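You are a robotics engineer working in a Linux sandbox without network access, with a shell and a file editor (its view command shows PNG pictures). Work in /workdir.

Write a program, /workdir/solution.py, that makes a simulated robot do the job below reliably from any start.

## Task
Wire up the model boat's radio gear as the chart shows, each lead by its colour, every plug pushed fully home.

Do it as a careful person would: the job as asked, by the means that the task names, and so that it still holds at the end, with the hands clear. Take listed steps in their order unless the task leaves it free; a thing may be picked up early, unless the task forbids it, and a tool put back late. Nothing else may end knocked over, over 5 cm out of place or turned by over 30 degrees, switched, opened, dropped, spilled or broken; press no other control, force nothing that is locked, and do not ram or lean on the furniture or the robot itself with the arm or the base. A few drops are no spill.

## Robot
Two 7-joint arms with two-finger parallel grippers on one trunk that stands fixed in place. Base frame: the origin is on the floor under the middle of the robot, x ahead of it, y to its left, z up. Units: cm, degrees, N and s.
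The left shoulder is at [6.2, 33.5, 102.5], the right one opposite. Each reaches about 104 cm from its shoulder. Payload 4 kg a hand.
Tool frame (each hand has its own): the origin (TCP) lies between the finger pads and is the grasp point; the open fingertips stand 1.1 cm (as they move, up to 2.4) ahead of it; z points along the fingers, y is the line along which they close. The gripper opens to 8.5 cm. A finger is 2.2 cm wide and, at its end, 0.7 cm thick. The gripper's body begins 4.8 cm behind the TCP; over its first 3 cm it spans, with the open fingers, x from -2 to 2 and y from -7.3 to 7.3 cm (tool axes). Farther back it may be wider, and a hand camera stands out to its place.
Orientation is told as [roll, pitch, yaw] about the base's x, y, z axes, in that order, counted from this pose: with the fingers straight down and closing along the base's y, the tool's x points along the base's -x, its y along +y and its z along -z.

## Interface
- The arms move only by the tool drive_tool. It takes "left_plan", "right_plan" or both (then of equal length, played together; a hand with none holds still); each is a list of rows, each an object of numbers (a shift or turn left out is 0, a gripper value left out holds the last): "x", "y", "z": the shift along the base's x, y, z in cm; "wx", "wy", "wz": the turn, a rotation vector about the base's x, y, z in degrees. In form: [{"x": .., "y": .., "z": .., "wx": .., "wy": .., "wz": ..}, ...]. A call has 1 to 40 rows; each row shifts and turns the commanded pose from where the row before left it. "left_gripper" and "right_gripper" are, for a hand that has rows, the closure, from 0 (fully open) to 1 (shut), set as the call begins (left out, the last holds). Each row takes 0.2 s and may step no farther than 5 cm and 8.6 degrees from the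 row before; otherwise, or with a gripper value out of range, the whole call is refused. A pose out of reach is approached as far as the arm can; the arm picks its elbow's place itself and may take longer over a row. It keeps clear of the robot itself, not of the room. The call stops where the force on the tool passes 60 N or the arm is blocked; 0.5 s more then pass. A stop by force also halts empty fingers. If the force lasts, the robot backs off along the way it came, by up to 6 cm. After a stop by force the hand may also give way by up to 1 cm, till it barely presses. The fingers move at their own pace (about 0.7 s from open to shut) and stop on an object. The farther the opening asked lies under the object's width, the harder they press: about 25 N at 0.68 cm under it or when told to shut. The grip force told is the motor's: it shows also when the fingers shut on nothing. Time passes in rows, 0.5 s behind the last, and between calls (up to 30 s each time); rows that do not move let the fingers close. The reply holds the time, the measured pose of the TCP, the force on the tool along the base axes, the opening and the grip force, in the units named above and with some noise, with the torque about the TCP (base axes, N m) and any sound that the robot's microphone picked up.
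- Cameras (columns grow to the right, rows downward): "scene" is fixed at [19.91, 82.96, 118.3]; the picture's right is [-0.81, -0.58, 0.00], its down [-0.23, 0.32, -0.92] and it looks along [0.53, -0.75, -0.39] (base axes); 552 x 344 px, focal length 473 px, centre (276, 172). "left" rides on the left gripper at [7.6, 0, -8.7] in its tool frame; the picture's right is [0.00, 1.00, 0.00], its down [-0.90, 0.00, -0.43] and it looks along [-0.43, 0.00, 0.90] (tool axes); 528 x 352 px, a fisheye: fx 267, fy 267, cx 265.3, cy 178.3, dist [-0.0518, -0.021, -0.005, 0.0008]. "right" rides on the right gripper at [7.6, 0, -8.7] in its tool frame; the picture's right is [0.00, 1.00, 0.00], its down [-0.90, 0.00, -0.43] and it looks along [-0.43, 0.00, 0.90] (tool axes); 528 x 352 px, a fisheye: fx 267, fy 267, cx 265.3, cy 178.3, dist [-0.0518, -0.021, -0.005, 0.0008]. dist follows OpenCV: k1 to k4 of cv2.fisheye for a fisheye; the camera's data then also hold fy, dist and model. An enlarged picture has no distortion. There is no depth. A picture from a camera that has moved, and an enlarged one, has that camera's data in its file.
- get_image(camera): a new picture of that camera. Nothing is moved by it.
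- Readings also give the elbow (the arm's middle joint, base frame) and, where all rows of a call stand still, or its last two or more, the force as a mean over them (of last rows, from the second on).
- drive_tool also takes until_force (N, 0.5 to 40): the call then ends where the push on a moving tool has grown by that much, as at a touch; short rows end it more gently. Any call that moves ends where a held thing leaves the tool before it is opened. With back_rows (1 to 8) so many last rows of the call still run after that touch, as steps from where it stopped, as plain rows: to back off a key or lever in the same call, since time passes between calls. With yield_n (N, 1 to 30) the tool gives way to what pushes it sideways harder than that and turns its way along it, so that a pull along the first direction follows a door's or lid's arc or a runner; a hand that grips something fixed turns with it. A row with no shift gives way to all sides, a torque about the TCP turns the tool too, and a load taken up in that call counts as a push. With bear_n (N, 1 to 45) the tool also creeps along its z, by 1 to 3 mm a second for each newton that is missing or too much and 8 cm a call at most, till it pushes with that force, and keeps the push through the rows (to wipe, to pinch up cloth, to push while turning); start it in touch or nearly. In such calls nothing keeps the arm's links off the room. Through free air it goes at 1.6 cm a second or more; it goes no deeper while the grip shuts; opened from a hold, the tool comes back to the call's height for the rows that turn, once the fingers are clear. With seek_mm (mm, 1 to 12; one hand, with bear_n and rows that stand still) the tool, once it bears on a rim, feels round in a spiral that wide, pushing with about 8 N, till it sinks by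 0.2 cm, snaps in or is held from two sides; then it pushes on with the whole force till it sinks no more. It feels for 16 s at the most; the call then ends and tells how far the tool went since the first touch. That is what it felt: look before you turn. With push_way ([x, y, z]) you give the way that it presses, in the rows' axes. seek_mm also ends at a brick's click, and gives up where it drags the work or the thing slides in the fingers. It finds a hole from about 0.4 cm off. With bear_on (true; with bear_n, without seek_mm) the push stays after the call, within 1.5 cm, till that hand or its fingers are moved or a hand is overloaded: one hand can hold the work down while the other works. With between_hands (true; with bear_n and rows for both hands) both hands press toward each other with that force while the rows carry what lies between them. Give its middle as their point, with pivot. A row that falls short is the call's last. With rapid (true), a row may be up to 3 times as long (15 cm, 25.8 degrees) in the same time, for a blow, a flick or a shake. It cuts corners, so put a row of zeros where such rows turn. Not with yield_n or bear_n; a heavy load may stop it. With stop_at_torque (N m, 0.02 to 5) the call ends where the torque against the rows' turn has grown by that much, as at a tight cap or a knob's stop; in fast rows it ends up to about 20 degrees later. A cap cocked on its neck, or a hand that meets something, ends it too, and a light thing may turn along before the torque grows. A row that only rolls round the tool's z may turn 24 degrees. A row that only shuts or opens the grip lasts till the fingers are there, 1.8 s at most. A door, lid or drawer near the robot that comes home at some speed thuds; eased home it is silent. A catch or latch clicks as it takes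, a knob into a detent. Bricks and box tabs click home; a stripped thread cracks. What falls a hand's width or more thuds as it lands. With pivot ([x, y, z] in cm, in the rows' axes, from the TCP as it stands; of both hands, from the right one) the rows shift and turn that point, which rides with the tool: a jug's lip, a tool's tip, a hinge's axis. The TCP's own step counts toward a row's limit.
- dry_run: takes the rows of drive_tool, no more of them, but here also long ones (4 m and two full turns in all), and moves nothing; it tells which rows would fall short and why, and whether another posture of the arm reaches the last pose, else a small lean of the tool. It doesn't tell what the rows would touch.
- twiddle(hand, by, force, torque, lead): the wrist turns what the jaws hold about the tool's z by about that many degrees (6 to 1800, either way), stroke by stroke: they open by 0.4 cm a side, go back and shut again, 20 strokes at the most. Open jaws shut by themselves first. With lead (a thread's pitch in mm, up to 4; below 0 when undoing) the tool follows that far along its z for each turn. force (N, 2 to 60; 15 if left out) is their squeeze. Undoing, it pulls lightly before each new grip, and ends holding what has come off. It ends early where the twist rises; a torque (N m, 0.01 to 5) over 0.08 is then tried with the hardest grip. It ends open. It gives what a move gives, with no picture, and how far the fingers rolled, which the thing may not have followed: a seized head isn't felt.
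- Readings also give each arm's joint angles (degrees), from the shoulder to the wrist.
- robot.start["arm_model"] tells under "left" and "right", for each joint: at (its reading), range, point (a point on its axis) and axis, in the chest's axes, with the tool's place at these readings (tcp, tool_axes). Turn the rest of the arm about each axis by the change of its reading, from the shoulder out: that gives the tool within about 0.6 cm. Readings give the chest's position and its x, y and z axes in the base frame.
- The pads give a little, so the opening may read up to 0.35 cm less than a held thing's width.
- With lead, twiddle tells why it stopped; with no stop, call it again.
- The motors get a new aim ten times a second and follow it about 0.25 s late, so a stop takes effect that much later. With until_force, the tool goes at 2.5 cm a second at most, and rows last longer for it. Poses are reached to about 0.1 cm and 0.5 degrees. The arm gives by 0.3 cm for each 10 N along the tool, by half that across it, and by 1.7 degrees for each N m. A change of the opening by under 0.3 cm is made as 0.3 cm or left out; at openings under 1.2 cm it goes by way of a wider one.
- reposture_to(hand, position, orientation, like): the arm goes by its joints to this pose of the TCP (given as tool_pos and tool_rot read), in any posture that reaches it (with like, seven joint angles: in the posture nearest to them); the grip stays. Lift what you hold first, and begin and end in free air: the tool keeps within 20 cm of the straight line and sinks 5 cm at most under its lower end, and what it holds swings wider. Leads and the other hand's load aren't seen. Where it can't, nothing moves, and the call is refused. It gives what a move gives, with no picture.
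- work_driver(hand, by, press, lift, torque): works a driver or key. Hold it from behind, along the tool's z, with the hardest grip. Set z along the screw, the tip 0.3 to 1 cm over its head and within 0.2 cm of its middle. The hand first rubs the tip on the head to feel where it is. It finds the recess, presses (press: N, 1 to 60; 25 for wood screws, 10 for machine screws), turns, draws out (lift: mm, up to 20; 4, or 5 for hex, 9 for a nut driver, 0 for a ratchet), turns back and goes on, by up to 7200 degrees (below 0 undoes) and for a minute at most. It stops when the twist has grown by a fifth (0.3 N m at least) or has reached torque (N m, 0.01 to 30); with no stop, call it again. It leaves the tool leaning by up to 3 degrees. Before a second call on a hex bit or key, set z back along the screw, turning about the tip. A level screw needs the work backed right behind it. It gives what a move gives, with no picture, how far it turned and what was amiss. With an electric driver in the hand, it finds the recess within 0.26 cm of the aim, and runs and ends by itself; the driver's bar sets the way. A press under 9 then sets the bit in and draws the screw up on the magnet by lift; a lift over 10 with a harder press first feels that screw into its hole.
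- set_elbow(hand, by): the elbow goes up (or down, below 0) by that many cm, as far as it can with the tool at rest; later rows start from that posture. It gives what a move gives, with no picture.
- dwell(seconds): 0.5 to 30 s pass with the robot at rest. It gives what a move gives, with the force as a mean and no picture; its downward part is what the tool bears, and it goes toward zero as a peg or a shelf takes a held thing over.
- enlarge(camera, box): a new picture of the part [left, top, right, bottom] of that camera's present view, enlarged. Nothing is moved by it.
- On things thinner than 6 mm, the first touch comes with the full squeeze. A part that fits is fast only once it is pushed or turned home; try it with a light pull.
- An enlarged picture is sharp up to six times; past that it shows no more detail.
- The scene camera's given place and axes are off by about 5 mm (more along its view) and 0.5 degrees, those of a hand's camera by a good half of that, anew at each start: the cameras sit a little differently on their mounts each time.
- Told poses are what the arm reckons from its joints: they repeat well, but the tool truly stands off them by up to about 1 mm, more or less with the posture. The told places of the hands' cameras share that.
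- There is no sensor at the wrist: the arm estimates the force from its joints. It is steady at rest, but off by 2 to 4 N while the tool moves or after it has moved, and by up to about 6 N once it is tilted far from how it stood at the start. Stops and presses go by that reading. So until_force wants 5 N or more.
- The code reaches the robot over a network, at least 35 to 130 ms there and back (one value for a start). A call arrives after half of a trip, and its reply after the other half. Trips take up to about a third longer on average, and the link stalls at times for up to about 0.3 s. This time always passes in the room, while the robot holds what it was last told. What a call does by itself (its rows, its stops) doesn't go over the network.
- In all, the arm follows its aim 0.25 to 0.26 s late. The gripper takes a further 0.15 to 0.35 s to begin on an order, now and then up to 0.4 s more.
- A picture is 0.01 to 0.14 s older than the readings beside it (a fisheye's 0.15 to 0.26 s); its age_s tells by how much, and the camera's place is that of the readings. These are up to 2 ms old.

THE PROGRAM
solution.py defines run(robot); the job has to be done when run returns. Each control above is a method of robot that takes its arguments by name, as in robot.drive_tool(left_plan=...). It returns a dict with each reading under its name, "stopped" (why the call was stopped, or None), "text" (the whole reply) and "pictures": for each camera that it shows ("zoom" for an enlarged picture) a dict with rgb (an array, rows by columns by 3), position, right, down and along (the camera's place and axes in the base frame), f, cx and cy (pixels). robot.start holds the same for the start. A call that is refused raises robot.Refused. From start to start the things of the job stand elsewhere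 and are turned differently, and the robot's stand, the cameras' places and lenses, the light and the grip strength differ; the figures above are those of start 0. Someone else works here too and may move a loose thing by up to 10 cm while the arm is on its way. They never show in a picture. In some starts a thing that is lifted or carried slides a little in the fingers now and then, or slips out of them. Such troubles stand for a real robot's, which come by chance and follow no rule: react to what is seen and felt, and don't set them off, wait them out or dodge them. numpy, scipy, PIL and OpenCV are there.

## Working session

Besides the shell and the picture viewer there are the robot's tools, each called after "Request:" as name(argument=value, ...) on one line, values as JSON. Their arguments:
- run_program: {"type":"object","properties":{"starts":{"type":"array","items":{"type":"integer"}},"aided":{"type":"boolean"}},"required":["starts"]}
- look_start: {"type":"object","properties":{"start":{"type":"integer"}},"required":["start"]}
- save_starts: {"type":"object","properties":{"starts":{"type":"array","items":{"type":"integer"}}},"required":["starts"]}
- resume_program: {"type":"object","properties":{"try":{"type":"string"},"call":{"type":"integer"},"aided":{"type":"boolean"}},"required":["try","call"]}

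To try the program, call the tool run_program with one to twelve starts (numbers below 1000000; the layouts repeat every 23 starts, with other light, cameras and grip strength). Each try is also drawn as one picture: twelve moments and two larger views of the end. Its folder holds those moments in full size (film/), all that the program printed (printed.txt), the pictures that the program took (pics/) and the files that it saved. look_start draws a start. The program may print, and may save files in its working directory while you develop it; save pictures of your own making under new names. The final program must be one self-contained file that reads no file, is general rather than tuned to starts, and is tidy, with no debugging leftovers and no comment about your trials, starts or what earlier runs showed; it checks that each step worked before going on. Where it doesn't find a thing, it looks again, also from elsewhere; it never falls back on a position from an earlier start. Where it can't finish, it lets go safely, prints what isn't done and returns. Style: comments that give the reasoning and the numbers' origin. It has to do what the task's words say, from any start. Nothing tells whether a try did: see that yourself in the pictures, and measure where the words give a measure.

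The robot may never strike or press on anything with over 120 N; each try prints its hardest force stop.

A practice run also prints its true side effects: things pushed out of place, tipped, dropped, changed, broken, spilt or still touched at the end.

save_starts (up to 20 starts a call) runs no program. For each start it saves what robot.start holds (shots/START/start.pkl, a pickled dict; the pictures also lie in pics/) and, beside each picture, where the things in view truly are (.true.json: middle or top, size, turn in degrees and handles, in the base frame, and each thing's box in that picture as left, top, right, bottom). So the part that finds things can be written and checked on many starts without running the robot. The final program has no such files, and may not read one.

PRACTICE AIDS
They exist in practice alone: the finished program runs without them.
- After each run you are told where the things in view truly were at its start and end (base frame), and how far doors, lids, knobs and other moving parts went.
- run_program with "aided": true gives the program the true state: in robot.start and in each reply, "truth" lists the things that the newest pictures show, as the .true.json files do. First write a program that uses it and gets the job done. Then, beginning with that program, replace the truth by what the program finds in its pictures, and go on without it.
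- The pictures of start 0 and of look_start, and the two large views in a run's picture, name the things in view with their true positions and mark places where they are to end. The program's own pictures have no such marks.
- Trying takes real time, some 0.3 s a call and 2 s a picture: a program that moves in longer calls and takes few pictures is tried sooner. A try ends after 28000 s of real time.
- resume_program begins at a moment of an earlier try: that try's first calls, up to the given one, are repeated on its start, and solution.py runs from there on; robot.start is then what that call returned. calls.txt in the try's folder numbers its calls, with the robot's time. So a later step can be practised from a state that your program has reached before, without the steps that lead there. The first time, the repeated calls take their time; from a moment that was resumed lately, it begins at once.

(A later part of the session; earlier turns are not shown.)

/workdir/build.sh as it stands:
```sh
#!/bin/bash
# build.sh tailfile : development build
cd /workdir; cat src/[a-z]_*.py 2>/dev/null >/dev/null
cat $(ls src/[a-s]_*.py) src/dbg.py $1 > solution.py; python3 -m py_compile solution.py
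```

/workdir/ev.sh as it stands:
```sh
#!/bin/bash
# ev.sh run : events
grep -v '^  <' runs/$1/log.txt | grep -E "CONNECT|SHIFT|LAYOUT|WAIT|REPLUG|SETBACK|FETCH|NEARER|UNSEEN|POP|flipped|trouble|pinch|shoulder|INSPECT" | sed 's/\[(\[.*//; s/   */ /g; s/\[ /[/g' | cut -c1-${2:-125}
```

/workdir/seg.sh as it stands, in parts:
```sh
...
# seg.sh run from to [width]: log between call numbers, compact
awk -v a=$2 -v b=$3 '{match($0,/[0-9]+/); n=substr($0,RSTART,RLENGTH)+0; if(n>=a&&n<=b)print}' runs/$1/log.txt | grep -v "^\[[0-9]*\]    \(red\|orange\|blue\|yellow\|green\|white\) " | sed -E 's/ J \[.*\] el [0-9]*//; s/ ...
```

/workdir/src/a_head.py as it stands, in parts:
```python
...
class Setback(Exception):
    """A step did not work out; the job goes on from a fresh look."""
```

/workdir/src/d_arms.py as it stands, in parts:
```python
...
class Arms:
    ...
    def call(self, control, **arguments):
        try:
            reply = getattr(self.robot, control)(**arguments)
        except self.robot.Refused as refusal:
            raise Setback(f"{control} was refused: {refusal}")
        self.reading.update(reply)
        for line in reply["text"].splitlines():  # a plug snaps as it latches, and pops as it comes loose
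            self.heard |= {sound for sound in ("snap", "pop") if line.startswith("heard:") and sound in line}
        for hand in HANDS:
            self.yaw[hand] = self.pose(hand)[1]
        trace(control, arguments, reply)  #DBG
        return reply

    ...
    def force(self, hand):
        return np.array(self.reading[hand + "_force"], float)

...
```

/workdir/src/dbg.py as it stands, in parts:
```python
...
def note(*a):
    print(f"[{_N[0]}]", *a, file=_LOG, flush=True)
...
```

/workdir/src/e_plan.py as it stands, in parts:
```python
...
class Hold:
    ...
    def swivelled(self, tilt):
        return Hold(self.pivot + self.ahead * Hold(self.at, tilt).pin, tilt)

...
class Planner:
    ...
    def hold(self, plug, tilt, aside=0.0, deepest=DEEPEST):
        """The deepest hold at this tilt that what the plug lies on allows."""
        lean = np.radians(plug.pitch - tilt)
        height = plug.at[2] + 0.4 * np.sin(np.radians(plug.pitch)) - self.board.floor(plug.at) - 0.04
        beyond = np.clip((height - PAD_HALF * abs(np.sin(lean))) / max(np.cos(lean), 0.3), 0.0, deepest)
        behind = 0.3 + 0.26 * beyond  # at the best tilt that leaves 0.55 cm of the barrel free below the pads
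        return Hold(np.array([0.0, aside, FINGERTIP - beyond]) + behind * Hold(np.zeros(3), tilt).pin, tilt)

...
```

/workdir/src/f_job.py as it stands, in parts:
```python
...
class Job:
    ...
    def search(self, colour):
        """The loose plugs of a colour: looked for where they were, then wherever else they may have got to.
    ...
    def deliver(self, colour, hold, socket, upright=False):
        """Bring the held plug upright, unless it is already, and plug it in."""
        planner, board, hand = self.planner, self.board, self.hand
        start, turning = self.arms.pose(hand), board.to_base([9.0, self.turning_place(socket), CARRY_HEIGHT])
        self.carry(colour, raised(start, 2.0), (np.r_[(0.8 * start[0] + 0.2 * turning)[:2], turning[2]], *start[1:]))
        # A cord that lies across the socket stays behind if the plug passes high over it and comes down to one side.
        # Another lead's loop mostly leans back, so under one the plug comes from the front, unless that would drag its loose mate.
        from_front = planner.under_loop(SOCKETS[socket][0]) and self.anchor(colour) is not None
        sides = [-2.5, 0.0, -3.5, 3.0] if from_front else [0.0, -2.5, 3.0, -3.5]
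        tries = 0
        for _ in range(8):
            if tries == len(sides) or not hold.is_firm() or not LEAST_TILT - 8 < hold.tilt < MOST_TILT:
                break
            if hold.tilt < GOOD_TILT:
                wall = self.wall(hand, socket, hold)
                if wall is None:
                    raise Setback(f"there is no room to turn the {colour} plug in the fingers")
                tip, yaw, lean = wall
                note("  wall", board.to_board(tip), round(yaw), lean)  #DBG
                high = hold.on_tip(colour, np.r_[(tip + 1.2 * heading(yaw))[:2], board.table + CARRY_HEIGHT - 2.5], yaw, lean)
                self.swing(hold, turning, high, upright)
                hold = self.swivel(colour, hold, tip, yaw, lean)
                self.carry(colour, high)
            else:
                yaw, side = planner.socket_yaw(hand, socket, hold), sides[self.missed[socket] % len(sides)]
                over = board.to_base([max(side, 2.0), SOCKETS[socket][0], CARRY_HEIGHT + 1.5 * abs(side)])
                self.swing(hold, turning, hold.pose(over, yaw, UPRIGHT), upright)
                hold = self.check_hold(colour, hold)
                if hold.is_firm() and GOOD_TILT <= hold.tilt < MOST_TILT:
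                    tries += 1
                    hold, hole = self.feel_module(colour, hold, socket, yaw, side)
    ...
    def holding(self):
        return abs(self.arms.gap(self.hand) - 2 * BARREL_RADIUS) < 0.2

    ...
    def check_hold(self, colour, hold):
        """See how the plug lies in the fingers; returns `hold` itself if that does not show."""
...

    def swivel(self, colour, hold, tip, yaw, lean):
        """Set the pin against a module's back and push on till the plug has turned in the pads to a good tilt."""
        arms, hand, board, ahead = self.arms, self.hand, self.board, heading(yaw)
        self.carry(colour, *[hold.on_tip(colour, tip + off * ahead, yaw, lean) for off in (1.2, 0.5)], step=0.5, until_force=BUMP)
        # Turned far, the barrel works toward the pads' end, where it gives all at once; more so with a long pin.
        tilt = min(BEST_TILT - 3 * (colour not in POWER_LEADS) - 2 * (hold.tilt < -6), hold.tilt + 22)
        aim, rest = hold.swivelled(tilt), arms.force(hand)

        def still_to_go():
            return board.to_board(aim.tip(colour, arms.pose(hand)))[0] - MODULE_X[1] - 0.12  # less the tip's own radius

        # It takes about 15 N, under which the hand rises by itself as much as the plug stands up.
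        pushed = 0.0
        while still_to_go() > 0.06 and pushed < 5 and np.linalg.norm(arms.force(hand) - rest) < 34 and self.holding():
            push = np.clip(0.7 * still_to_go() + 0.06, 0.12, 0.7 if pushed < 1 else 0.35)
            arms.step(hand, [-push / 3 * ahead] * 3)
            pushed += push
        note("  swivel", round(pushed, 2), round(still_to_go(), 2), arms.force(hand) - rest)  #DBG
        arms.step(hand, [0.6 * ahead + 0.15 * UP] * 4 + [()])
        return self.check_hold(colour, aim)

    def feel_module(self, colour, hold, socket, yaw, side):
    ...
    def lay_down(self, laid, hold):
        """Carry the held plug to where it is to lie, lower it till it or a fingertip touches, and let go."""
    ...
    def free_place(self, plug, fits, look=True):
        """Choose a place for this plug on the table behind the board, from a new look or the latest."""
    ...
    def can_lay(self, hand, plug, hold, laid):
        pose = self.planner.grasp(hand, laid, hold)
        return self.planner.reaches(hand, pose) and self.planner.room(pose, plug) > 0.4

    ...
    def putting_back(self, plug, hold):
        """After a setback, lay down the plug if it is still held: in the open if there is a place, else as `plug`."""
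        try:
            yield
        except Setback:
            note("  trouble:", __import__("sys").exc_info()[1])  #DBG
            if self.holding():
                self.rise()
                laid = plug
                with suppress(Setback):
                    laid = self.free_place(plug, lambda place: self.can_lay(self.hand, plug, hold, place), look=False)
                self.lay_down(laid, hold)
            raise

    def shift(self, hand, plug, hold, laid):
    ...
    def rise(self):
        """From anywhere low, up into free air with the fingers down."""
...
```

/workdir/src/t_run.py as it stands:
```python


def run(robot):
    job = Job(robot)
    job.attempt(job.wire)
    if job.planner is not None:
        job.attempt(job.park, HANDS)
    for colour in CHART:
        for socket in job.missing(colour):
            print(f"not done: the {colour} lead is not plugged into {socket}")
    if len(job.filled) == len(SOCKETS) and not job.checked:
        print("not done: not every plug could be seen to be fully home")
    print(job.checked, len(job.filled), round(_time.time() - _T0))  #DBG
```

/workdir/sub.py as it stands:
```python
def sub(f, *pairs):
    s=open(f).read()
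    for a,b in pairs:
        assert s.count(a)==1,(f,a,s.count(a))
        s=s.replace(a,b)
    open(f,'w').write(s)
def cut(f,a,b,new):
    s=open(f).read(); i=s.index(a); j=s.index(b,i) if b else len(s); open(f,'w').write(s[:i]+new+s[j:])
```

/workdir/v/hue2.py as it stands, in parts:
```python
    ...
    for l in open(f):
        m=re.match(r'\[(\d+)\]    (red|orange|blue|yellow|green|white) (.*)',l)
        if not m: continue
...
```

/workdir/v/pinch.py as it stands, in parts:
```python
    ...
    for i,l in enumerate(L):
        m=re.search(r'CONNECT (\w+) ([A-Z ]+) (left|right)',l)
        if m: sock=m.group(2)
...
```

View /workdir/v/a.png

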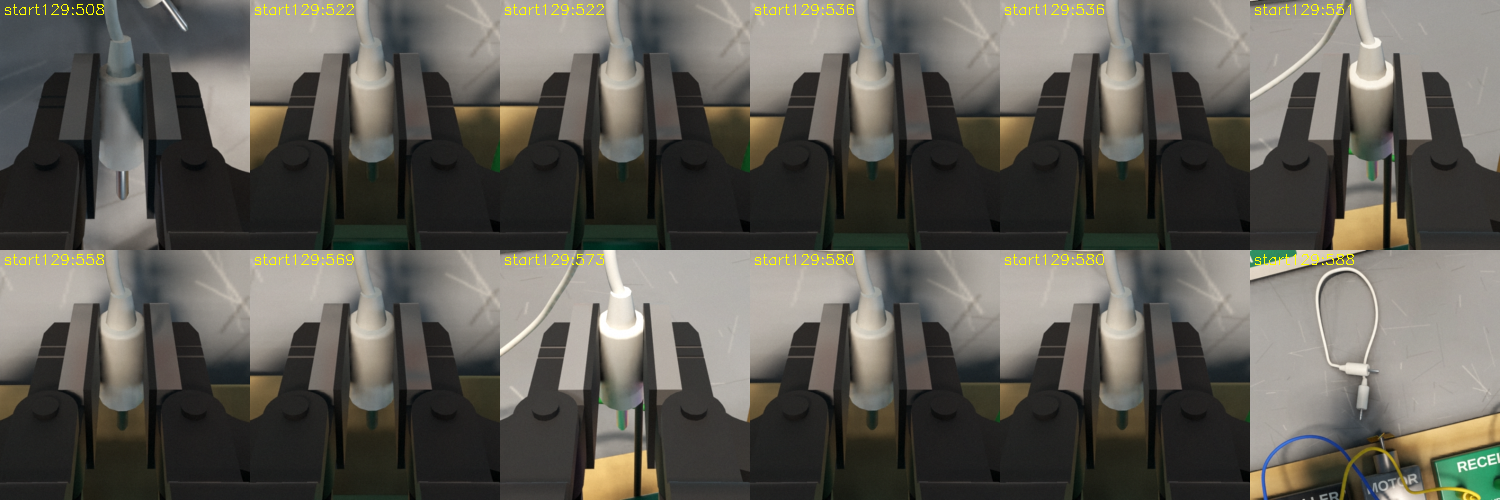

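```bash
cd /workdir && grep -A8 "^  <581>" runs/040_start129/log.txt | cut -c1-260; grep -c thud runs/0[34]*/log.txt | grep -v ":0"; grep -h "SETBACK" runs/03[0-8]*/log.txt runs/040*/log.txt | grep -v 1015 | sed -E 's/^\[[0-9]+\] SETBACK //; s/(red|orange|blue|yellow|green|white)/X/; s/(left|right)/H/g; s/into .*/into S/; s/in [A-Z ]+$/in S/; s/row [0-9]+/row N/' | cut -c1-110 | sort | uniq -c | sort -rn
```

```text
  <581> 1030.1 drive l n=6 [67.4, -4.37, 88.29] [0.1, 39.8, -179.5] F [-3.8, -0.8, -0.4] g 1.28 25.7 J [21, 54, -40, 78, -95, -54, 84] el 127  
[581]   trouble: the white plug does not go into RECEIVER LIGHT
  <582> 1032.7 drive l n=10 [67.41, -4.41, 95.96] [0.1, 12.3, -179.4] F [-2.4, -0.9, 0.8] g 1.28 25.7 J [22, 62, -54, 32, -123, -88, 130] el 122  
  <583> 1036.5 drive l n=12 [73.45, 8.85, 94.78] [-0.1, 4.6, 157.0] F [-1.9, 0.5, -0.2] g 1.28 25.6 J [14, 71, -78, 13, -105, -101, 175] el 116  
[583] SETBACK the left hand did not get there (out of reach)
  <584> 1037.7 drive l n=1 [73.45, 8.85, 94.78] [-0.1, 4.6, 157.0] F [-2.0, 0.5, -0.1] g 2.55 0.0 J [14, 71, -78, 13, -105, -101, 175] el 116  ['heard: thud']
  <585> 1039.2 drive l n=5 [73.37, 8.84, 95.96] [0.0, 5.3, 156.9] F [-1.4, -0.3, 0.5] g 2.55 0.0 J [14, 70, -78, 14, -105, -101, 174] el 117  
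  <586> 1055.7 repos l n=0 [73.37, 8.91, 95.94] [0.2, 5.2, 156.9] F [0.1, 0.8, -1.2] g 2.55 0.0 J [21, 63, 13, 15, -13, 95, 5] el 120  
  <587> 1057.9 drive l n=6 [63.05, 8.11, 95.23] [0.0, 20.0, 166.8] F [-3.0, 0.1, -1.0] g 8.51 0.0 J [36, 34, 17, 81, -9, 46, -4] el 137  
runs/030_start64/log.txt:1
runs/031_start47/log.txt:1
runs/040_start129/log.txt:1
     25 the fingers did not close on the barrel
     17 the fingers did not close on a plug in S
     11 the X plug does not go into S
      9 the fingers did not close on the cord
      8 another cord is caught with the X plug
      7 there is no room to turn the plug in the fingers
      7 something is in the fingers' way
      4 there is no free place for the X plug
      2 the X plug cannot be reached
      2 the H hand did not get there (stopped in row N (H hand): the held thing H the tool; the commanded pose is now 
      2 the H hand did not get there (out of reach)
      1 the sockets do not show well enough
      1 the X plug slipped out
```

```bash
cd /workdir && for r in 030_start64 031_start47; do grep -B7 thud runs/$r/log.txt | cut -c1-230 | sed 's/  */ /g'; echo; done; grep -c "did not close on the barrel" runs/03[0-8]*/log.txt runs/040*/log.txt | grep -v ":0" | tr '\n' ' ';echo; grep -c "did not close on a plug" runs/03[0-8]*/log.txt runs/040*/log.txt | grep -v ":0"| tr '\n' ' '; echo; grep -c "not close on the cord" runs/03[0-8]*/log.txt runs/040*/log.txt | grep -v ":0"| tr '\n' ' '; echo; grep -c " pinch" runs/03[0-8]*/log.txt runs/040*/log.txt | grep -v ":0"| tr '\n' ' '
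```

```text
 <410> 726.4 drive l n=3 [73.05, 17.19, 78.24] [-0.2, -13.8, 63.6] F [-0.3, -1.0, -0.9] g 2.54 0.1 J [18, 65, -2, 46, 17, 67, 90] el 119 
 <411> 729.1 drive l n=11 [73.23, 17.53, 76.59] [0.1, -14.1, 63.5] F [-2.3, -1.0, 3.7] g 2.5 0.1 J [18, 67, -2, 45, 17, 66, 90] el 118 
[411] touch 0.02
 <412> 730.9 drive l n=1 [73.18, 17.5, 76.63] [0.0, -14.2, 63.2] F [-1.5, -0.8, 5.6] g 1.29 36.9 J [18, 66, -1, 46, 17, 65, 90] el 118 
 <413> 733.0 drive l n=8 [73.2, 17.5, 79.27] [0.0, -14.2, 63.2] F [0.1, -1.5, -0.5] g 1.29 36.0 J [18, 65, -2, 45, 17, 68, 91] el 120 
[415] hold 0.67 [-0.41 -0. 2.19] 14.2 => [-0.48 0.03 2.2 ] 13.3 
 <416> 735.4 drive l n=7 [72.55, 21.58, 87.27] [0.2, -14.4, 63.1] F [-0.5, -2.4, -0.7] g 1.29 35.3 J [15, 57, -3, 47, 17, 73, 95] el 125 
 <417> 739.2 drive l n=20 [70.42, 35.54, 89.15] [-0.2, 4.6, 165.7] F [0.3, -0.8, -1.3] g 0.0 27.1 J [1, 49, 9, 58, -9, 68, 22] el 129 stopped in row 16 (left hand): the held thing left the tool; the commanded pose is now the ['he

 <198> 370.9 drive r n=4 [82.21, -13.45, 81.31] [0.2, 19.0, 155.1] F [0.3, -1.0, -0.1] g 1.21 29.3 J [27, 74, 41, 27, -28, 69, -37] el 113 
[199] hold 0.31 [-0.52 -0. 1.74] 13.9 => [-1.49 0.1 2.42] 28.7 
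 <200> 372.8 drive r n=4 [82.22, -13.51, 82.32] [0.2, 19.0, 155.1] F [0.2, 0.0, 1.1] g 1.21 28.7 J [27, 73, 41, 26, -28, 70, -37] el 114 
[201] hold 0.31 [-0.52 -0. 1.74] 13.9 => [-1.48 0.1 2.42] 28.8 
 <202> 375.1 drive r n=6 [79.73, -12.08, 87.29] [-0.2, 19.3, 155.0] F [-0.1, -0.7, 1.1] g 1.21 28.6 J [31, 66, 41, 34, -26, 70, -36] el 118 
 <203> 377.5 drive r n=9 [69.97, -6.48, 89.13] [-0.3, 7.9, -157.7] F [0.4, -0.6, -0.1] g 1.21 29.5 J [32, 55, 28, 49, -25, 71, 11] el 125 
 <204> 378.6 set_e r n=0 [69.98, -6.48, 89.15] [-0.3, 7.9, -157.7] F [-0.4, -0.6, -0.5] g 1.21 28.5 J [30, 55, 23, 48, -20, 71, 9] el 126 
 <205> 381.0 drive r n=10 [67.35, -7.67, 88.8] [0.4, 49.3, -157.2] F [0.7, -2.7, -0.6] g 0.0 23.4 J [12, 39, -15, 108, -23, -18, 29] el 135 stopped in row 7 (right hand): the held thing left the tool; the commanded pose is now th

runs/037_start1015/log.txt:50 
runs/037_start1015/log.txt:16 runs/038_start103/log.txt:1 
runs/031_start50/log.txt:1 runs/033_start87/log.txt:1 runs/033_start94/log.txt:1 runs/037_start1015/log.txt:4 runs/038_start101/log.txt:1 runs/040_start129/log.txt:1 
runs/030_start64/log.txt:1 runs/030_start65/log.txt:1 runs/030_start67/log.txt:2 runs/030_start68/log.txt:1 runs/030_start71/log.txt:1 runs/031_start47/log.txt:2 runs/031_start49/log.txt:1 runs/031_start50/log.txt:1 runs/031_start57/log.txt:2 runs/031_start64/log.txt:1 runs/031_start65/log.txt:1 runs/031_start70/log.txt:1 runs/031_start73/log.txt:1 runs/032_start78/log.txt:1 runs/032_start83/log.txt:1 runs/033_start87/log.txt:1 runs/033_start88/log.txt:1 runs/033_start90/log.txt:1 runs/033_start93/log.txt:1 runs/033_start94/log.txt:1 runs/037_start1015/log.txt:18 runs/037_start1016/log.txt:1 runs/038_start101/log.txt:1 runs/038_start103/log.txt:1 runs/040_start129/log.txt:1 runs/040_start130/log.txt:1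 runs/040_start133/log.txt:2 
```

```bash
cd /workdir && python3 - <<'EOF'
import re,glob,numpy as np
# swivel results: aim -> seen, by order within a delivery
rows=[]
for f in sorted(glob.glob('runs/03[2-8]*/log.txt')+glob.glob('runs/040*/log.txt')):
    if '1015' in f: continue
    k=0; pend=None
    for l in open(f):
        if 'CONNECT' in l or 'LAYOUT' in l or 'REPLUG' in l: k=0; col=l.split()[2]
        m=re.search(r'swivel ([\d.]+) (-?[\d.]+) \[ *(-?[\d.]+)',l)
        if m: pend=tuple(map(float,m.groups())); k+=1
        m=re.search(r'hold ([\d.]+) \[.*\] (-?[\d.]+) => \[.*\] (-?[\d.]+)',l)
        if m and pend: rows.append((f[5:-8],col,k,*pend,float(m[2]),float(m[3]),float(m[1]))); pend=None
A=np.array([r[2:] for r in rows]); print(len(A))
for k in (1,2,3,4):
    a=A[A[:,0]==k]; d=a[:,5]-a[:,4]; print(k,len(a),'seen-aim pct',np.percentile(d,[1,10,50,90,99]).round(1), 'below6',(a[:,5]<6).sum(),'over33',(a[:,5]>33).sum())
for r in rows:
    if r[2]>2 or r[7]>25: print(r)
EOF
```

```text
247
1 236 seen-aim pct [-5.6 -3.8 -0.6  1.8  8.5] below6 6 over33 0
2 7 seen-aim pct [-6.2 -5.5 -2.9  5.2 14. ] below6 1 over33 0
3 1 seen-aim pct [-6. -6. -6. -6. -6.] below6 0 over33 0
4 1 seen-aim pct [-6.1 -6.1 -6.1 -6.1 -6.1] below6 1 over33 0
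('032_start76', 'white', 2, 1.84, -0.53, 3.0, 12.0, 27.0, 0.43)
('040_start129', 'white', 3, 0.94, 0.05, 6.4, 12.0, 6.0, 0.66)
('040_start129', 'white', 4, 0.69, 0.04, -1.9, 12.0, 5.9, 0.74)
('040_start129', 'white', 5, 0.91, 0.05, 6.5, 12.0, 6.1, 0.71)
('040_start129', 'white', 6, 0.68, 0.04, 2.3, 12.0, 6.1, 0.71)
```

```bash
cd /workdir && python3 - <<'EOF'
from sub import *
sub('src/f_job.py',
("        tries = 0\n        for _ in range(8):","        tries, short = 0, 0.0\n        for _ in range(8):"),
("                hold = self.swivel(colour, hold, tip, yaw, lean)\n","                hold, short = self.swivel(colour, hold, tip, yaw, lean, short)\n"),
('''    def swivel(self, colour, hold, tip, yaw, lean):
        """Set the pin against a module's back and push on till the plug has turned in the pads to a good tilt."""
''','''    def swivel(self, colour, hold, tip, yaw, lean, short):
        """Set the pin against a module's back and push on till the plug has turned in the pads to a good tilt.

        Each millimetre of error in the wall's place costs 2.5 degrees, so it aims farther by what it
        fell `short` before.  Returns the new hold, and the shortfall.
        """
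'''),
("        aim, rest = hold.swivelled(tilt), arms.force(hand)\n","        aim, rest = hold.swivelled(tilt + short), arms.force(hand)\n"),
("        return self.check_hold(colour, aim)\n","        hold = self.check_hold(colour, hold.swivelled(tilt))\n        return hold, np.clip(aim.tilt - hold.tilt, 0.0, 6.0)\n"),
('''            if self.holding():
                self.rise()
                laid = plug
                with suppress(Setback):
                    laid = self.free_place(plug, lambda place: self.can_lay(self.hand, plug, hold, place), look=False)
                self.lay_down(laid, hold)
            raise
''','''            for _ in range(3):  # from a bad posture the hand may not get there at once, and it is not to drop the plug
                if self.holding():
                    self.rise()
                    laid = plug
                    with suppress(Setback):
                        laid = self.free_place(plug, lambda place: self.can_lay(self.hand, plug, hold, place), look=False)
                    with suppress(Setback):
                        self.lay_down(laid, hold)
            raise
'''))
sub('src/d_arms.py',("""            raise Setback(f"{control} was refused: {refusal}")
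""","""            note("REFUSED", control, refusal)  #DBG
            raise Setback(f"{control} was refused: {refusal}")
"""))
EOF
./build.sh src/t_run.py
```

```text
(no output)
```

Request:
run_program(starts=[136,137,138,139,140,141,142,143,144,145,146,147])

```text
start 136: the program ran to its end; ended at 1100 s after 640 calls; force stops 0; side effects: none; picture: runs/041_start136/film.png
truly, at the start (base frame, cm): red lead middle [81.5, 32.7, 74.2]; red plug middle [72.2, 32.3, 74.6], turned -70.0 degrees; red plug middle [74.0, 27.0, 74.6], turned -71.0 degrees; orange lead middle [85.4, 38.9, 74.3]; orange plug middle [77.3, 43.6, 74.6], turned -103.0 degrees; orange plug middle [76.1, 38.2, 74.7], turned -104.0 degrees; blue lead middle [81.6, 20.0, 74.2]; blue plug middle [72.3, 20.8, 74.6], turned -78.0 degrees; blue plug middle [73.4, 15.4, 74.6], turned -78.0 degrees; yellow lead middle [86.5, -15.6, 74.2]; yellow plug middle [78.6, -10.3, 74.6], turned -108.0 degrees; yellow plug middle [76.9, -15.5, 74.6], turned -106.0 degrees; green lead middle [87.4, -22.6, 74.4]; green plug middle [77.8, -22.6, 74.6], turned -74.0 degrees; green plug middle [79.4, -27.9, 74.6], turned -73.0 degrees; white lead middle [83.9, 8.7, 74.2]
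truly, at the end (base frame, cm): red lead middle [63.3, 40.0, 81.5]; red plug middle [60.8, 32.8, 79.1], turned -71.0 degrees; red plug middle [60.8, 40.2, 79.5], turned -49.0 degrees; orange lead middle [63.9, 22.1, 81.9]; orange plug middle [60.8, 22.2, 79.1], turned -138.0 degrees; orange plug middle [60.8, 28.4, 79.1], turned -84.0 degrees; blue lead middle [65.8, 13.1, 83.6]; blue plug middle [60.8, 17.8, 79.1], turned -99.0 degrees; blue plug middle [60.8, 6.0, 79.5], turned -48.0 degrees; yellow lead middle [57.4, 9.3, 80.7]; yellow plug middle [60.8, 13.4, 78.9], turned 141.0 degrees; yellow plug middle [60.8, -1.4, 78.7], turned -86.0 degrees; green lead middle [64.0, -9.9, 80.1]; green plug middle [60.8, -17.6, 79.3], turned -77.0 degrees; green plug middle [60.8, -5.8, 78.7], turned -21.0 degrees; white lead middle [57.5, -20.7, 81.3]
True 12 1041

start 137: the program ran to its end; ended at 1314 s after 741 calls; force stops 0; side effects: none; picture: runs/041_start137/film.png
truly, at the start (base frame, cm): red lead middle [81.9, 15.9, 74.3]; red plug middle [76.1, 23.2, 74.7], turned -124.0 degrees; red plug middle [72.9, 18.7, 74.7], turned -125.0 degrees; orange lead middle [87.0, 32.6, 74.2]; orange plug middle [80.1, 39.0, 74.6], turned -116.0 degrees; orange plug middle [77.7, 34.0, 74.6], turned -116.0 degrees; blue lead middle [82.5, 11.9, 74.3]; blue plug middle [73.4, 9.1, 74.6], turned -57.0 degrees; blue plug middle [76.7, 4.6, 74.6], turned -57.0 degrees; yellow lead middle [88.8, -18.0, 75.6]; yellow plug middle [81.8, -11.4, 74.6], turned -108.0 degrees; yellow plug middle [80.0, -16.7, 74.6], turned -109.0 degrees; green lead middle [84.2, -33.9, 74.2]; green plug middle [76.6, -28.1, 74.6], turned -111.0 degrees; green plug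 middle [74.7, -33.3, 74.6], turned -111.0 degrees; white lead middle [82.4, -10.6, 74.2]
truly, at the end (base frame, cm): red lead middle [64.7, 30.6, 82.5]; red plug middle [60.8, 27.8, 79.1], turned -114.0 degrees; red plug middle [60.8, 35.2, 79.5], turned 149.0 degrees; orange lead middle [63.1, 16.5, 81.8]; orange plug middle [60.8, 17.2, 79.1], turned -147.0 degrees; orange plug middle [60.8, 23.4, 79.1], turned -87.0 degrees; blue lead middle [60.9, 10.5, 85.3]; blue plug middle [60.8, 12.8, 79.2], turned -93.0 degrees; blue plug middle [60.8, 1.1, 79.6], turned -64.0 degrees; yellow lead middle [57.2, 3.4, 81.8]; yellow plug middle [60.8, -6.4, 78.7], turned 96.0 degrees; yellow plug middle [60.8, 8.4, 78.9], turned -61.0 degrees; green lead middle [60.8, -17.1, 87.3]; green plug middle [60.8, -22.6, 79.3], turned 120.0 degrees; green plug middle [60.8, -10.8, 78.7], turned -75.0 degrees; white lead middle [65.0, -22.8, 82.6]
True 12 1193

start 138: the program ran to its end; ended at 1279 s after 732 calls; force stops 0; side effects: none; picture: runs/041_start138/film.png
truly, at the start (base frame, cm): red lead middle [84.5, 35.9, 74.2]; red plug middle [75.3, 37.2, 74.6], turned -81.0 degrees; red plug middle [76.2, 31.7, 74.6], turned -81.0 degrees; orange lead middle [81.6, 45.1, 74.2]; orange plug middle [72.5, 47.4, 74.6], turned -87.0 degrees; orange plug middle [72.8, 41.8, 74.6], turned -87.0 degrees; blue lead middle [85.1, 23.4, 74.2]; blue plug middle [76.0, 26.9, 74.6], turned -75.0 degrees; blue plug middle [77.4, 21.6, 74.6], turned -75.0 degrees; yellow lead middle [87.5, -5.6, 74.2]; yellow plug middle [79.5, -2.0, 74.6], turned -63.0 degrees; yellow plug middle [82.0, -6.9, 74.6], turned -63.0 degrees; green lead middle [82.8,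 -16.4, 74.2]; green plug middle [73.2, -16.1, 74.6], turned -75.0 degrees; green plug middle [74.7, -21.4, 74.6], turned -75.0 degrees; white lead middle [84.9, 12.0, 74.2]
truly, at the end (base frame, cm): red lead middle [66.3, 41.9, 83.0]; red plug middle [60.8, 45.2, 79.5], turned -87.0 degrees; red plug middle [60.8, 37.8, 79.1], turned -65.0 degrees; orange lead middle [64.5, 28.0, 82.1]; orange plug middle [60.8, 27.2, 79.1], turned -126.0 degrees; orange plug middle [60.8, 33.4, 79.1], turned -75.0 degrees; blue lead middle [65.7, 16.6, 83.6]; blue plug middle [60.8, 11.0, 79.5], turned -96.0 degrees; blue plug middle [60.8, 22.8, 79.1], turned 59.0 degrees; yellow lead middle [58.5, 13.6, 80.3]; yellow plug middle [60.8, 3.6, 78.7], turned -67.0 degrees; yellow plug middle [60.8, 18.4, 78.9], turned 132.0 degrees; green lead middle [64.3, -5.4, 80.7]; green plug middle [60.8, -12.6, 79.3], turned -69.0 degrees; green plug middle [60.8, -0.8, 78.7], turned -21.0 degrees; white lead middle [60.3, -15.5, 80.3]
True 12 1119

start 139: the program ran to its end; ended at 1183 s after 680 calls; force stops 0; side effects: none; picture: runs/041_start139/film.png
truly, at the start (base frame, cm): red lead middle [86.1, 18.4, 74.2]; red plug middle [79.5, 20.8, 74.6], turned -118.0 degrees; red plug middle [76.9, 15.9, 74.6], turned -118.0 degrees; orange lead middle [82.5, 40.0, 74.2]; orange plug middle [73.3, 38.0, 74.6], turned -61.0 degrees; orange plug middle [76.0, 33.2, 74.6], turned -61.0 degrees; blue lead middle [81.5, 7.2, 74.2]; blue plug middle [73.0, 11.1, 74.6], turned -98.0 degrees; blue plug middle [72.2, 5.7, 74.6], turned -98.0 degrees; yellow lead middle [88.0, -17.6, 74.2]; yellow plug middle [82.0, -13.2, 74.6], turned -115.0 degrees;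 yellow plug middle [79.6, -18.2, 74.6], turned -115.0 degrees; green lead middle [81.4, -29.1, 74.2]; green plug middle [72.3, -32.0, 74.6], turned -55.0 degrees; green plug middle [75.4, -36.6, 74.6], turned -55.0 degrees; white lead middle [86.9, -2.9, 74.2]
truly, at the end (base frame, cm): red lead middle [63.2, 33.6, 81.7]; red plug middle [60.8, 35.2, 79.5], turned 119.0 degrees; red plug middle [60.8, 27.8, 79.1], turned -90.0 degrees; orange lead middle [57.5, 17.3, 82.6]; orange plug middle [60.8, 23.4, 79.1], turned -75.0 degrees; orange plug middle [60.8, 17.2, 79.1], turned 6.0 degrees; blue lead middle [65.0, 6.3, 80.7]; blue plug middle [60.8, 12.8, 79.1], turned -90.0 degrees; blue plug middle [60.8, 1.0, 79.5], turned 22.0 degrees; yellow lead middle [57.7, 3.0, 81.4]; yellow plug middle [60.8, 8.4, 78.9], turned 113.0 degrees; yellow plug middle [60.8, -6.4, 78.7], turned -88.0 degrees; green lead middle [63.9, -14.8, 80.4]; green plug middle [60.8, -22.6, 79.3], turned -93.0 degrees; green plug middle [60.8, -10.8, 78.7], turned -17.0 degrees; white lead middle [65.1, -22.9, 82.4]
True 12 1084

start 140: the program ran to its end; ended at 1948 s after 1022 calls; force stops 0; side effects: none; picture: runs/041_start140/film.png
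truly, at the start (base frame, cm): red lead middle [86.1, 14.7, 74.2]; red plug middle [76.9, 13.2, 74.6], turned -63.0 degrees; red plug middle [79.4, 8.2, 74.6], turned -63.0 degrees; orange lead middle [81.0, 22.3, 74.2]; orange plug middle [72.1, 25.3, 74.6], turned -92.0 degrees; orange plug middle [71.9, 19.8, 74.6], turned -92.0 degrees; blue lead middle [80.4, -6.0, 74.2]; blue plug middle [73.2, 0.0, 74.6], turned -113.0 degrees; blue plug middle [71.0, -5.1, 74.6], turned -113.0 degrees; yellow lead middle [91.3, -31.7, 75.3]; yellow plug middle [85.4, -23.8, 74.6], turned -118.0 degrees; yellow plug middle [82.9, -28.6, 74.6], turned -118.0 degrees; green lead middle [81.6, -34.6, 74.2]; green plug middle [72.7, -31.0, 74.6], turned -95.0 degrees; green plug middle [72.2, -36.5, 74.6], turned -96.0 degrees; white lead middle [84.8, -10.0, 74.3]
truly, at the end (base frame, cm): red lead middle [64.2, 22.1, 79.8]; red plug middle [60.8, 25.2, 79.5], turned -24.0 degrees; red plug middle [60.8, 17.8, 79.1], turned 84.0 degrees; orange lead middle [62.9, 6.4, 81.4]; orange plug middle [60.8, 7.2, 79.1], turned -159.0 degrees; orange plug middle [60.8, 13.4, 79.1], turned -96.0 degrees; blue lead middle [64.5, -3.8, 80.0]; blue plug middle [60.8, 2.8, 79.1], turned -99.0 degrees; blue plug middle [60.8, -9.0, 79.5], turned 14.0 degrees; yellow lead middle [59.1, -6.8, 80.3]; yellow plug middle [60.8, -16.4, 78.7], turned -78.0 degrees; yellow plug middle [60.8, -1.6, 78.9], turned -77.0 degrees; green lead middle [64.6, -25.3, 84.1]; green plug middle [60.8, -32.6, 79.3], turned -61.0 degrees; green plug middle [60.8, -20.8, 78.7], turned -45.0 degrees; white lead middle [64.8, -32.6, 83.4]
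setback: something is in the fingers' way
setback: the red plug does not go into FUSE IN
True 12 1729

start 141: the program ran to its end; ended at 1275 s after 728 calls; force stops 0; side effects: none; picture: runs/041_start141/film.png
truly, at the start (base frame, cm): red lead middle [87.3, 19.4, 74.3]; red plug middle [79.0, 20.9, 74.6], turned -81.0 degrees; red plug middle [79.8, 15.4, 74.6], turned -81.0 degrees; orange lead middle [86.4, 29.2, 74.2]; orange plug middle [80.8, 36.7, 74.6], turned -126.0 degrees; orange plug middle [77.6, 32.2, 74.6], turned -126.0 degrees; blue lead middle [82.3, 5.8, 74.2]; blue plug middle [74.5, 11.0, 74.6], turned -106.0 degrees; blue plug middle [72.9, 5.6, 74.6], turned -106.0 degrees; yellow lead middle [82.2, -12.4, 74.2]; yellow plug middle [72.7, -13.9, 74.6], turned -64.0 degrees; yellow plug middle [75.2, -18.9, 74.6], turned -64.0 degrees; green lead middle [81.4, -25.1, 74.2]; green plug middle [72.0, -23.5, 74.6], turned -83.0 degrees; green plug middle [72.7, -29.0, 74.6], turned -83.0 degrees; white lead middle [81.3, -2.8, 74.2]
truly, at the end (base frame, cm): red lead middle [62.6, 34.3, 83.1]; red plug middle [60.8, 27.8, 79.1], turned -73.0 degrees; red plug middle [60.7, 35.2, 79.6], turned -79.0 degrees; orange lead middle [63.8, 17.0, 82.8]; orange plug middle [60.8, 17.2, 79.1], turned -142.0 degrees; orange plug middle [60.8, 23.4, 79.1], turned -91.0 degrees; blue lead middle [65.4, 8.0, 80.9]; blue plug middle [60.8, 12.8, 79.1], turned -96.0 degrees; blue plug middle [60.8, 1.0, 79.5], turned -53.0 degrees; yellow lead middle [63.9, 2.6, 80.9]; yellow plug middle [60.8, -6.4, 78.7], turned -67.0 degrees; yellow plug middle [60.8, 8.4, 78.9], turned -6.0 degrees; green lead middle [63.9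, -14.7, 80.3]; green plug middle [60.8, -22.6, 79.3], turned -83.0 degrees; green plug middle [60.8, -10.8, 78.7], turned -20.0 degrees; white lead middle [65.4, -22.7, 84.4]
True 12 1165

start 142: the program ran to its end; ended at 1444 s after 781 calls; force stops 0; side effects: none; picture: runs/041_start142/film.png
truly, at the start (base frame, cm): red lead middle [86.4, 25.2, 74.2]; red plug middle [78.3, 25.3, 74.6], turned -86.0 degrees; red plug middle [78.7, 19.8, 74.6], turned -86.0 degrees; orange lead middle [81.0, 35.9, 74.2]; orange plug middle [74.7, 42.8, 74.6], turned -120.0 degrees; orange plug middle [71.9, 37.9, 74.6], turned -120.0 degrees; blue lead middle [86.3, 13.5, 74.2]; blue plug middle [78.3, 16.0, 74.6], turned -97.0 degrees; blue plug middle [77.7, 10.6, 74.6], turned -97.0 degrees; yellow lead middle [80.7, -15.2, 74.2]; yellow plug middle [72.5, -10.3, 74.6], turned -104.0 degrees; yellow plug middle [71.1, -15.6, 74.6], turned -105.0 degrees; green lead middle [90.6, -21.5, 74.2]; green plug middle [81.1, -22.5, 74.6], turned -67.0 degrees; green plug middle [83.3, -27.6, 74.6], turned -67.0 degrees; white lead middle [81.1, -0.2, 74.2]
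truly, at the end (base frame, cm): red lead middle [62.5, 40.5, 81.8]; red plug middle [60.8, 32.8, 79.1], turned -64.0 degrees; red plug middle [60.8, 40.2, 79.5], turned -46.0 degrees; orange lead middle [64.1, 22.4, 82.0]; orange plug middle [60.8, 28.4, 79.1], turned -76.0 degrees; blue lead middle [58.7, 13.6, 82.7]; blue plug middle [60.8, 17.8, 79.1], turned -107.0 degrees; blue plug middle [60.8, 6.0, 79.5], turned -110.0 degrees; yellow lead middle [62.6, 8.6, 80.8]; yellow plug middle [60.8, -1.4, 78.7], turned -67.0 degrees; yellow plug middle [60.8, 13.4, 78.9], turned -50.0 degrees; green lead middle [64.6, -11.2, 80.2]; green plug middle [60.8, -5.8, 78.7], turned 136.0 degrees; green plug middle [60.8, -17.6, 79.3], turned -90.0 degrees; white lead middle [65.0, -18.1, 82.8]; white plug middle [60.8, -26.2, 78.9], turned -165.0 degrees
True 12 1284

start 143: the program ran to its end; ended at 1189 s after 683 calls; force stops 0; side effects: none; picture: runs/041_start143/film.png
truly, at the start (base frame, cm): red lead middle [82.4, 23.7, 74.2]; red plug middle [73.1, 22.6, 74.6], turned -66.0 degrees; red plug middle [75.3, 17.5, 74.6], turned -66.0 degrees; orange lead middle [84.4, 29.1, 74.4]; orange plug middle [76.4, 34.0, 74.6], turned -104.0 degrees; orange plug middle [75.1, 28.6, 74.6], turned -104.0 degrees; blue lead middle [84.1, 7.6, 74.2]; blue plug middle [74.7, 6.7, 74.6], turned -67.0 degrees; blue plug middle [76.9, 1.6, 74.6], turned -67.0 degrees; yellow lead middle [90.3, -21.7, 74.2]; yellow plug middle [86.5, -17.2, 74.6], turned -98.0 degrees; yellow plug middle [85.8, -22.7, 74.6], turned -98.0 degrees; green lead middle [82.7, -42.8, 74.2]; green plug middle [76.0, -36.0, 74.6], turned -118.0 degrees; green plug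 middle [73.3, -40.9, 74.6], turned -118.0 degrees; white lead middle [85.7, -10.4, 74.2]
truly, at the end (base frame, cm): red lead middle [65.9, 28.0, 83.3]; red plug middle [60.8, 30.2, 79.5], turned -73.0 degrees; red plug middle [60.8, 22.8, 79.1], turned -25.0 degrees; orange lead middle [62.8, 11.4, 81.5]; orange plug middle [60.8, 12.2, 79.1], turned -152.0 degrees; orange plug middle [60.8, 18.4, 79.1], turned -83.0 degrees; blue lead middle [64.9, -0.2, 81.1]; blue plug middle [60.8, 7.8, 79.1], turned -105.0 degrees; blue plug middle [60.8, -4.0, 79.5], turned 144.0 degrees; yellow lead middle [62.8, -2.4, 82.2]; yellow plug middle [60.8, 3.4, 78.9], turned -93.0 degrees; yellow plug middle [60.8, -11.4, 78.7], turned -90.0 degrees; green lead middle [56.9, -22.4, 81.2]; green plug middle [60.8, -27.6, 79.3], turned 89.0 degrees; green plug middle [60.8, -15.8, 78.7], turned -87.0 degrees; white lead middle [63.8, -27.2, 84.6]
setback: the fingers did not close on the barrel
True 12 1108

start 144: the program ran to its end; ended at 1556 s after 852 calls; force stops 0; side effects: none; picture: runs/041_start144/film.png
truly, at the start (base frame, cm): red lead middle [82.6, 17.3, 74.4]; red plug middle [73.3, 16.1, 74.6], turned -66.0 degrees; red plug middle [75.6, 11.0, 74.6], turned -65.0 degrees; orange lead middle [80.4, 24.5, 74.2]; orange plug middle [73.6, 30.9, 74.6], turned -116.0 degrees; orange plug middle [71.2, 25.9, 74.6], turned -116.0 degrees; blue lead middle [86.5, -1.8, 74.2]; blue plug middle [77.9, -0.6, 74.6], turned -81.0 degrees; blue plug middle [78.8, -6.1, 74.6], turned -81.0 degrees; yellow lead middle [91.4, -15.0, 77.5]; yellow plug middle [83.5, -15.8, 74.6], turned -72.0 degrees; yellow plug middle [85.2, -21.1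, 74.6], turned -72.0 degrees; green lead middle [84.9, -31.2, 74.2]; green plug middle [75.8, -28.1, 74.6], turned -92.0 degrees; green plug middle [75.7, -33.7, 74.6], turned -92.0 degrees; white lead middle [80.5, -18.7, 74.2]
truly, at the end (base frame, cm): red lead middle [66.1, 22.6, 82.8]; red plug middle [60.8, 25.2, 79.5], turned -74.0 degrees; red plug middle [60.8, 17.8, 79.1], turned -37.0 degrees; orange lead middle [57.7, 7.4, 81.4]; orange plug middle [60.8, 13.4, 79.1], turned -106.0 degrees; orange plug middle [60.8, 7.2, 79.1], turned 9.0 degrees; blue lead middle [64.4, -2.5, 81.4]; blue plug middle [60.8, -9.0, 79.5], turned -71.0 degrees; blue plug middle [60.8, 2.8, 79.1], turned 66.0 degrees; yellow lead middle [63.6, -7.5, 80.5]; yellow plug middle [60.8, -16.4, 78.7], turned -110.0 degrees; yellow plug middle [60.8, -1.6, 78.9], turned 13.0 degrees; green lead middle [64.7, -24.8, 80.8]; green plug middle [60.8, -20.8, 78.7], turned -82.0 degrees; green plug middle [60.8, -32.6, 79.3], turned -24.0 degrees; white lead middle [64.7, -33.9, 81.5]
True 12 1441

start 145: the program ran to its end; ended at 1509 s after 833 calls; force stops 0; side effects: none; picture: runs/041_start145/film.png
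truly, at the start (base frame, cm): red lead middle [86.1, 31.3, 74.2]; red plug middle [77.7, 31.1, 74.6], turned -56.0 degrees; red plug middle [80.8, 26.5, 74.6], turned -56.0 degrees; orange lead middle [82.6, 44.2, 74.2]; orange plug middle [73.3, 43.2, 74.6], turned -66.0 degrees; orange plug middle [75.5, 38.1, 74.6], turned -66.0 degrees; blue lead middle [85.4, 17.7, 74.2]; blue plug middle [77.9, 19.4, 74.6], turned -102.0 degrees; blue plug middle [76.8, 14.0, 74.6], turned -102.0 degrees; yellow lead middle [80.3, -15.0, 74.2]; yellow plug middle [73.7, -8.1, 74.6], turned -119.0 degrees; yellow plug middle [71.0, -12.9, 74.6], turned -119.0 degrees; green lead middle [79.9, -29.5, 74.2]; green plug middle [74.4, -21.8, 74.6], turned -128.0 degrees; green plug middle [71.0, -26.2, 74.6], turned -128.0 degrees; white lead middle [87.0, 3.9, 74.2]
truly, at the end (base frame, cm): red lead middle [62.6, 42.8, 82.4]; red plug middle [60.8, 37.8, 79.1], turned -102.0 degrees; red plug middle [60.8, 45.2, 79.5], turned -70.0 degrees; orange lead middle [64.4, 29.8, 80.6]; orange plug middle [60.8, 27.2, 79.1], turned -73.0 degrees; orange plug middle [60.8, 33.4, 79.1], turned -68.0 degrees; blue lead middle [64.6, 19.7, 81.8]; blue plug middle [60.8, 22.8, 79.1], turned -81.0 degrees; blue plug middle [60.8, 11.0, 79.5], turned -66.0 degrees; yellow lead middle [64.2, 12.3, 81.3]; yellow plug middle [60.8, 3.6, 78.7], turned -74.0 degrees; yellow plug middle [60.8, 18.4, 78.9], turned -37.0 degrees; green lead middle [66.0, -7.0, 82.3]; green plug middle [60.8, -0.8, 78.7], turned -133.0 degrees; green plug middle [60.8, -12.6, 79.3], turned -74.0 degrees; white lead middle [57.1, -14.8, 82.3]
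setback: the red plug does not go into BATTERY OUT
True 12 1368

start 146: the program ran to its end; ended at 1518 s after 800 calls; force stops 0; side effects: none; picture: runs/041_start146/film.png
truly, at the start (base frame, cm): red lead middle [84.4, 28.0, 74.3]; red plug middle [76.7, 28.2, 74.6], turned -86.0 degrees; red plug middle [77.1, 22.8, 74.6], turned -85.0 degrees; orange lead middle [84.9, 30.8, 74.3]; orange plug middle [79.0, 38.0, 74.6], turned -123.0 degrees; orange plug middle [75.9, 33.3, 74.7], turned -123.0 degrees; blue lead middle [85.2, 13.8, 74.2]; blue plug middle [78.6, 17.5, 74.6], turned -119.0 degrees; blue plug middle [75.9, 12.6, 74.6], turned -119.0 degrees; yellow lead middle [91.4, -4.8, 78.2]; yellow plug middle [84.8, 0.1, 74.6], turned -101.0 degrees; yellow plug middle [83.8, -5.3, 74.6], turned -101.0 degrees; green lead middle [84.1, -20.3, 74.2]; green plug middle [74.6, -20.6, 74.6], turned -72.0 degrees; green plug middle [76.3, -25.9, 74.6], turned -72.0 degrees; white lead middle [84.4, -5.4, 74.2]
truly, at the end (base frame, cm): red lead middle [62.1, 40.2, 81.3]; red plug middle [60.9, 32.8, 79.2], turned -64.0 degrees; red plug middle [60.7, 40.2, 79.5], turned -54.0 degrees; orange lead middle [65.2, 26.6, 81.9]; orange plug middle [60.8, 22.2, 79.1], turned -139.0 degrees; orange plug middle [60.8, 28.4, 79.1], turned -80.0 degrees; blue lead middle [60.0, 14.0, 82.8]; blue plug middle [60.8, 17.8, 79.1], turned -111.0 degrees; blue plug middle [60.8, 6.0, 79.5], turned -115.0 degrees; yellow lead middle [62.8, 8.0, 80.2]; yellow plug middle [60.8, 13.4, 78.9], turned -110.0 degrees; yellow plug middle [60.8, -1.4, 78.7], turned -45.0 degrees; green lead middle [65.7, -11.0, 81.3]; green plug middle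 [60.8, -5.8, 78.7], turned -63.0 degrees; green plug middle [60.8, -17.6, 79.3], turned -30.0 degrees; white lead middle [65.1, -18.0, 82.8]
True 12 1349

start 147: the program ran to its end; ended at 1373 s after 788 calls; force stops 0; side effects: none; picture: runs/041_start147/film.png
truly, at the start (base frame, cm): red lead middle [83.9, 14.0, 74.2]; red plug middle [74.9, 16.6, 74.6], turned -89.0 degrees; red plug middle [75.0, 11.0, 74.6], turned -89.0 degrees; orange lead middle [82.6, 27.9, 74.2]; orange plug middle [74.3, 32.1, 74.6], turned -99.0 degrees; orange plug middle [73.4, 26.7, 74.6], turned -100.0 degrees; blue lead middle [81.1, 0.7, 74.2]; blue plug middle [73.2, 5.8, 74.6], turned -106.0 degrees; blue plug middle [71.7, 0.4, 74.6], turned -106.0 degrees; yellow lead middle [81.4, -24.1, 74.2]; yellow plug middle [73.1, -19.5, 74.6], turned -102.0 degrees; yellow plug middle [71.9, -24.9, 74.6], turned -102.0 degrees; green lead middle [85.9, -41.4, 74.2]; green plug middle [79.1, -34.6, 74.6], turned -118.0 degrees; green plug middle [76.5, -39.5, 74.6], turned -118.0 degrees; white lead middle [83.0, -15.2, 74.2]
truly, at the end (base frame, cm): red lead middle [62.6, 30.4, 81.5]; red plug middle [60.8, 22.8, 79.1], turned -78.0 degrees; red plug middle [60.8, 30.2, 79.5], turned -19.0 degrees; orange lead middle [63.4, 11.7, 82.0]; orange plug middle [60.8, 12.2, 79.1], turned -151.0 degrees; orange plug middle [60.8, 18.4, 79.1], turned -84.0 degrees; blue lead middle [65.8, 2.3, 81.1]; blue plug middle [60.8, 7.8, 79.1], turned -100.0 degrees; blue plug middle [60.8, -4.0, 79.5], turned -58.0 degrees; yellow lead middle [62.7, -1.7, 81.6]; yellow plug middle [60.8, -11.4, 78.7], turned -69.0 degrees; yellow plug middle [60.8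, 3.4, 78.9], turned -17.0 degrees; green lead middle [58.0, -19.6, 80.3]; green plug middle [60.8, -15.8, 78.7], turned 141.0 degrees; green plug middle [60.8, -27.6, 79.3], turned -110.0 degrees; white lead middle [65.2, -27.0, 83.8]
True 12 1259
```

```bash
cd /workdir && tail -3 runs/041_start137/calls.txt; grep seats runs/041_start137/log.txt runs/041_start141/log.txt runs/041_start146/log.txt | grep left | cut -c1-330; ./ev.sh 041_start137; ls src; cat src/t_pull.py 2>/dev/null | head -50
```

```text
739 1306.4 s drive_tool
740 1311.0 s drive_tool
741 1313.6 s drive_tool
runs/041_start137/log.txt:[723]   seats left {'BATTERY OUT': (0.09, 0.48), 'FUSE IN': (0.15, 0.45), 'FUSE OUT': (0.12, 0.45), 'CONTROLLER POWER': (0.15, 0.52), 'CONTROLLER MOTOR': (0.27, 0.62), 'CONTROLLER SIGNAL': (0.15, 0.65), 'MOTOR IN': (0.24, 0.46)}
runs/041_start141/log.txt:[725]   seats left {'BATTERY OUT': (0.09, 0.57), 'FUSE IN': (0.12, 0.45), 'FUSE OUT': (0.09, 0.51), 'CONTROLLER POWER': (0.12, 0.59), 'CONTROLLER MOTOR': (0.15, 0.61), 'CONTROLLER SIGNAL': (0.15, 0.62), 'MOTOR IN': (0.12, 0.56)}
runs/041_start146/log.txt:[797]   seats left {'BATTERY OUT': (0.15, 0.64), 'FUSE IN': (0.21, 0.48), 'FUSE OUT': (0.15, 0.55), 'CONTROLLER POWER': (0.15, 0.59), 'CONTROLLER MOTOR': (0.18, 0.64), 'CONTROLLER SIGNAL': (0.15, 0.57), 'MOTOR IN': (0.18, 0.62)}
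[62] SHIFT white right [73.43 -7.99 74.71 1.8 0. ] -15 to [78.38 -5. 74.71 1.8 0. ]
[82] CONNECT white RECEIVER LIGHT right [73.64 -13.53 74.71 2.5 0. ] 0 []
[130] CONNECT white MAST LIGHT IN right [77.52 -4.61 74.71 246.05 0. ] 14 []
[167] CONNECT blue CONTROLLER MOTOR left [73.58 9.42 74.71 32.83 0. ] 0 []
[216] CONNECT blue MOTOR IN left [76.07 4.36 74.71 98.05 0. ] 14 []
[258] SHIFT red left [69.93 18.05 74.93 260.08 10.19] -15 to [79.39 16.54 74.71 290.08 0. ]
[287] CONNECT red FUSE IN left [75.2 17.38 74.71 264.63 0. ] 10 []
[344] INSPECT {'BATTERY OUT'}
[350] LAYOUT FUSE IN [77.39 17.55 74.71 147.5 0. ]
[399] FETCH red [71.75 14.63 74.71 128.91 0. ] 10
[405] pinch left [70.75 20.07 76.36 33.21 0. ] 0 [-0.72 0. 0.8 ] to [76.39 16.05 74.71 142.22 0. ]
[420] CONNECT red BATTERY OUT left [73.55 19.29 74.71 183.73 0. ] 14 []
[459] CONNECT yellow RECEIVER SPEED right [73.22 -16. 74.71 -3.83 0. ] 0 []
[507] CONNECT yellow CONTROLLER SIGNAL right [76.05 -16.96 74.71 116.63 0. ] 14 []
[543] CONNECT green RECEIVER RUDDER right [75.01 -33.13 74.71 339.11 0. ] 0 []
[591] CONNECT green SERVO IN right [74.43 -24.24 74.71 103.86 0. ] 10 []
[628] CONNECT orange FUSE OUT left [77.85 34.21 74.71 334.5 0. ] 0 []
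[677] CONNECT orange CONTROLLER POWER left [78.2 37.64 74.71 236.8 0. ] 14 []
[739] INSPECT proud set() hidden set()
[739] INSPECT set()
a_head.py
b_view.py
c_plugs.py
d_arms.py
dbg.py
e_plan.py
f_job.py
t_cal.py
t_exp.py
t_force.py
t_insp.py
t_res.py
t_run.py
```

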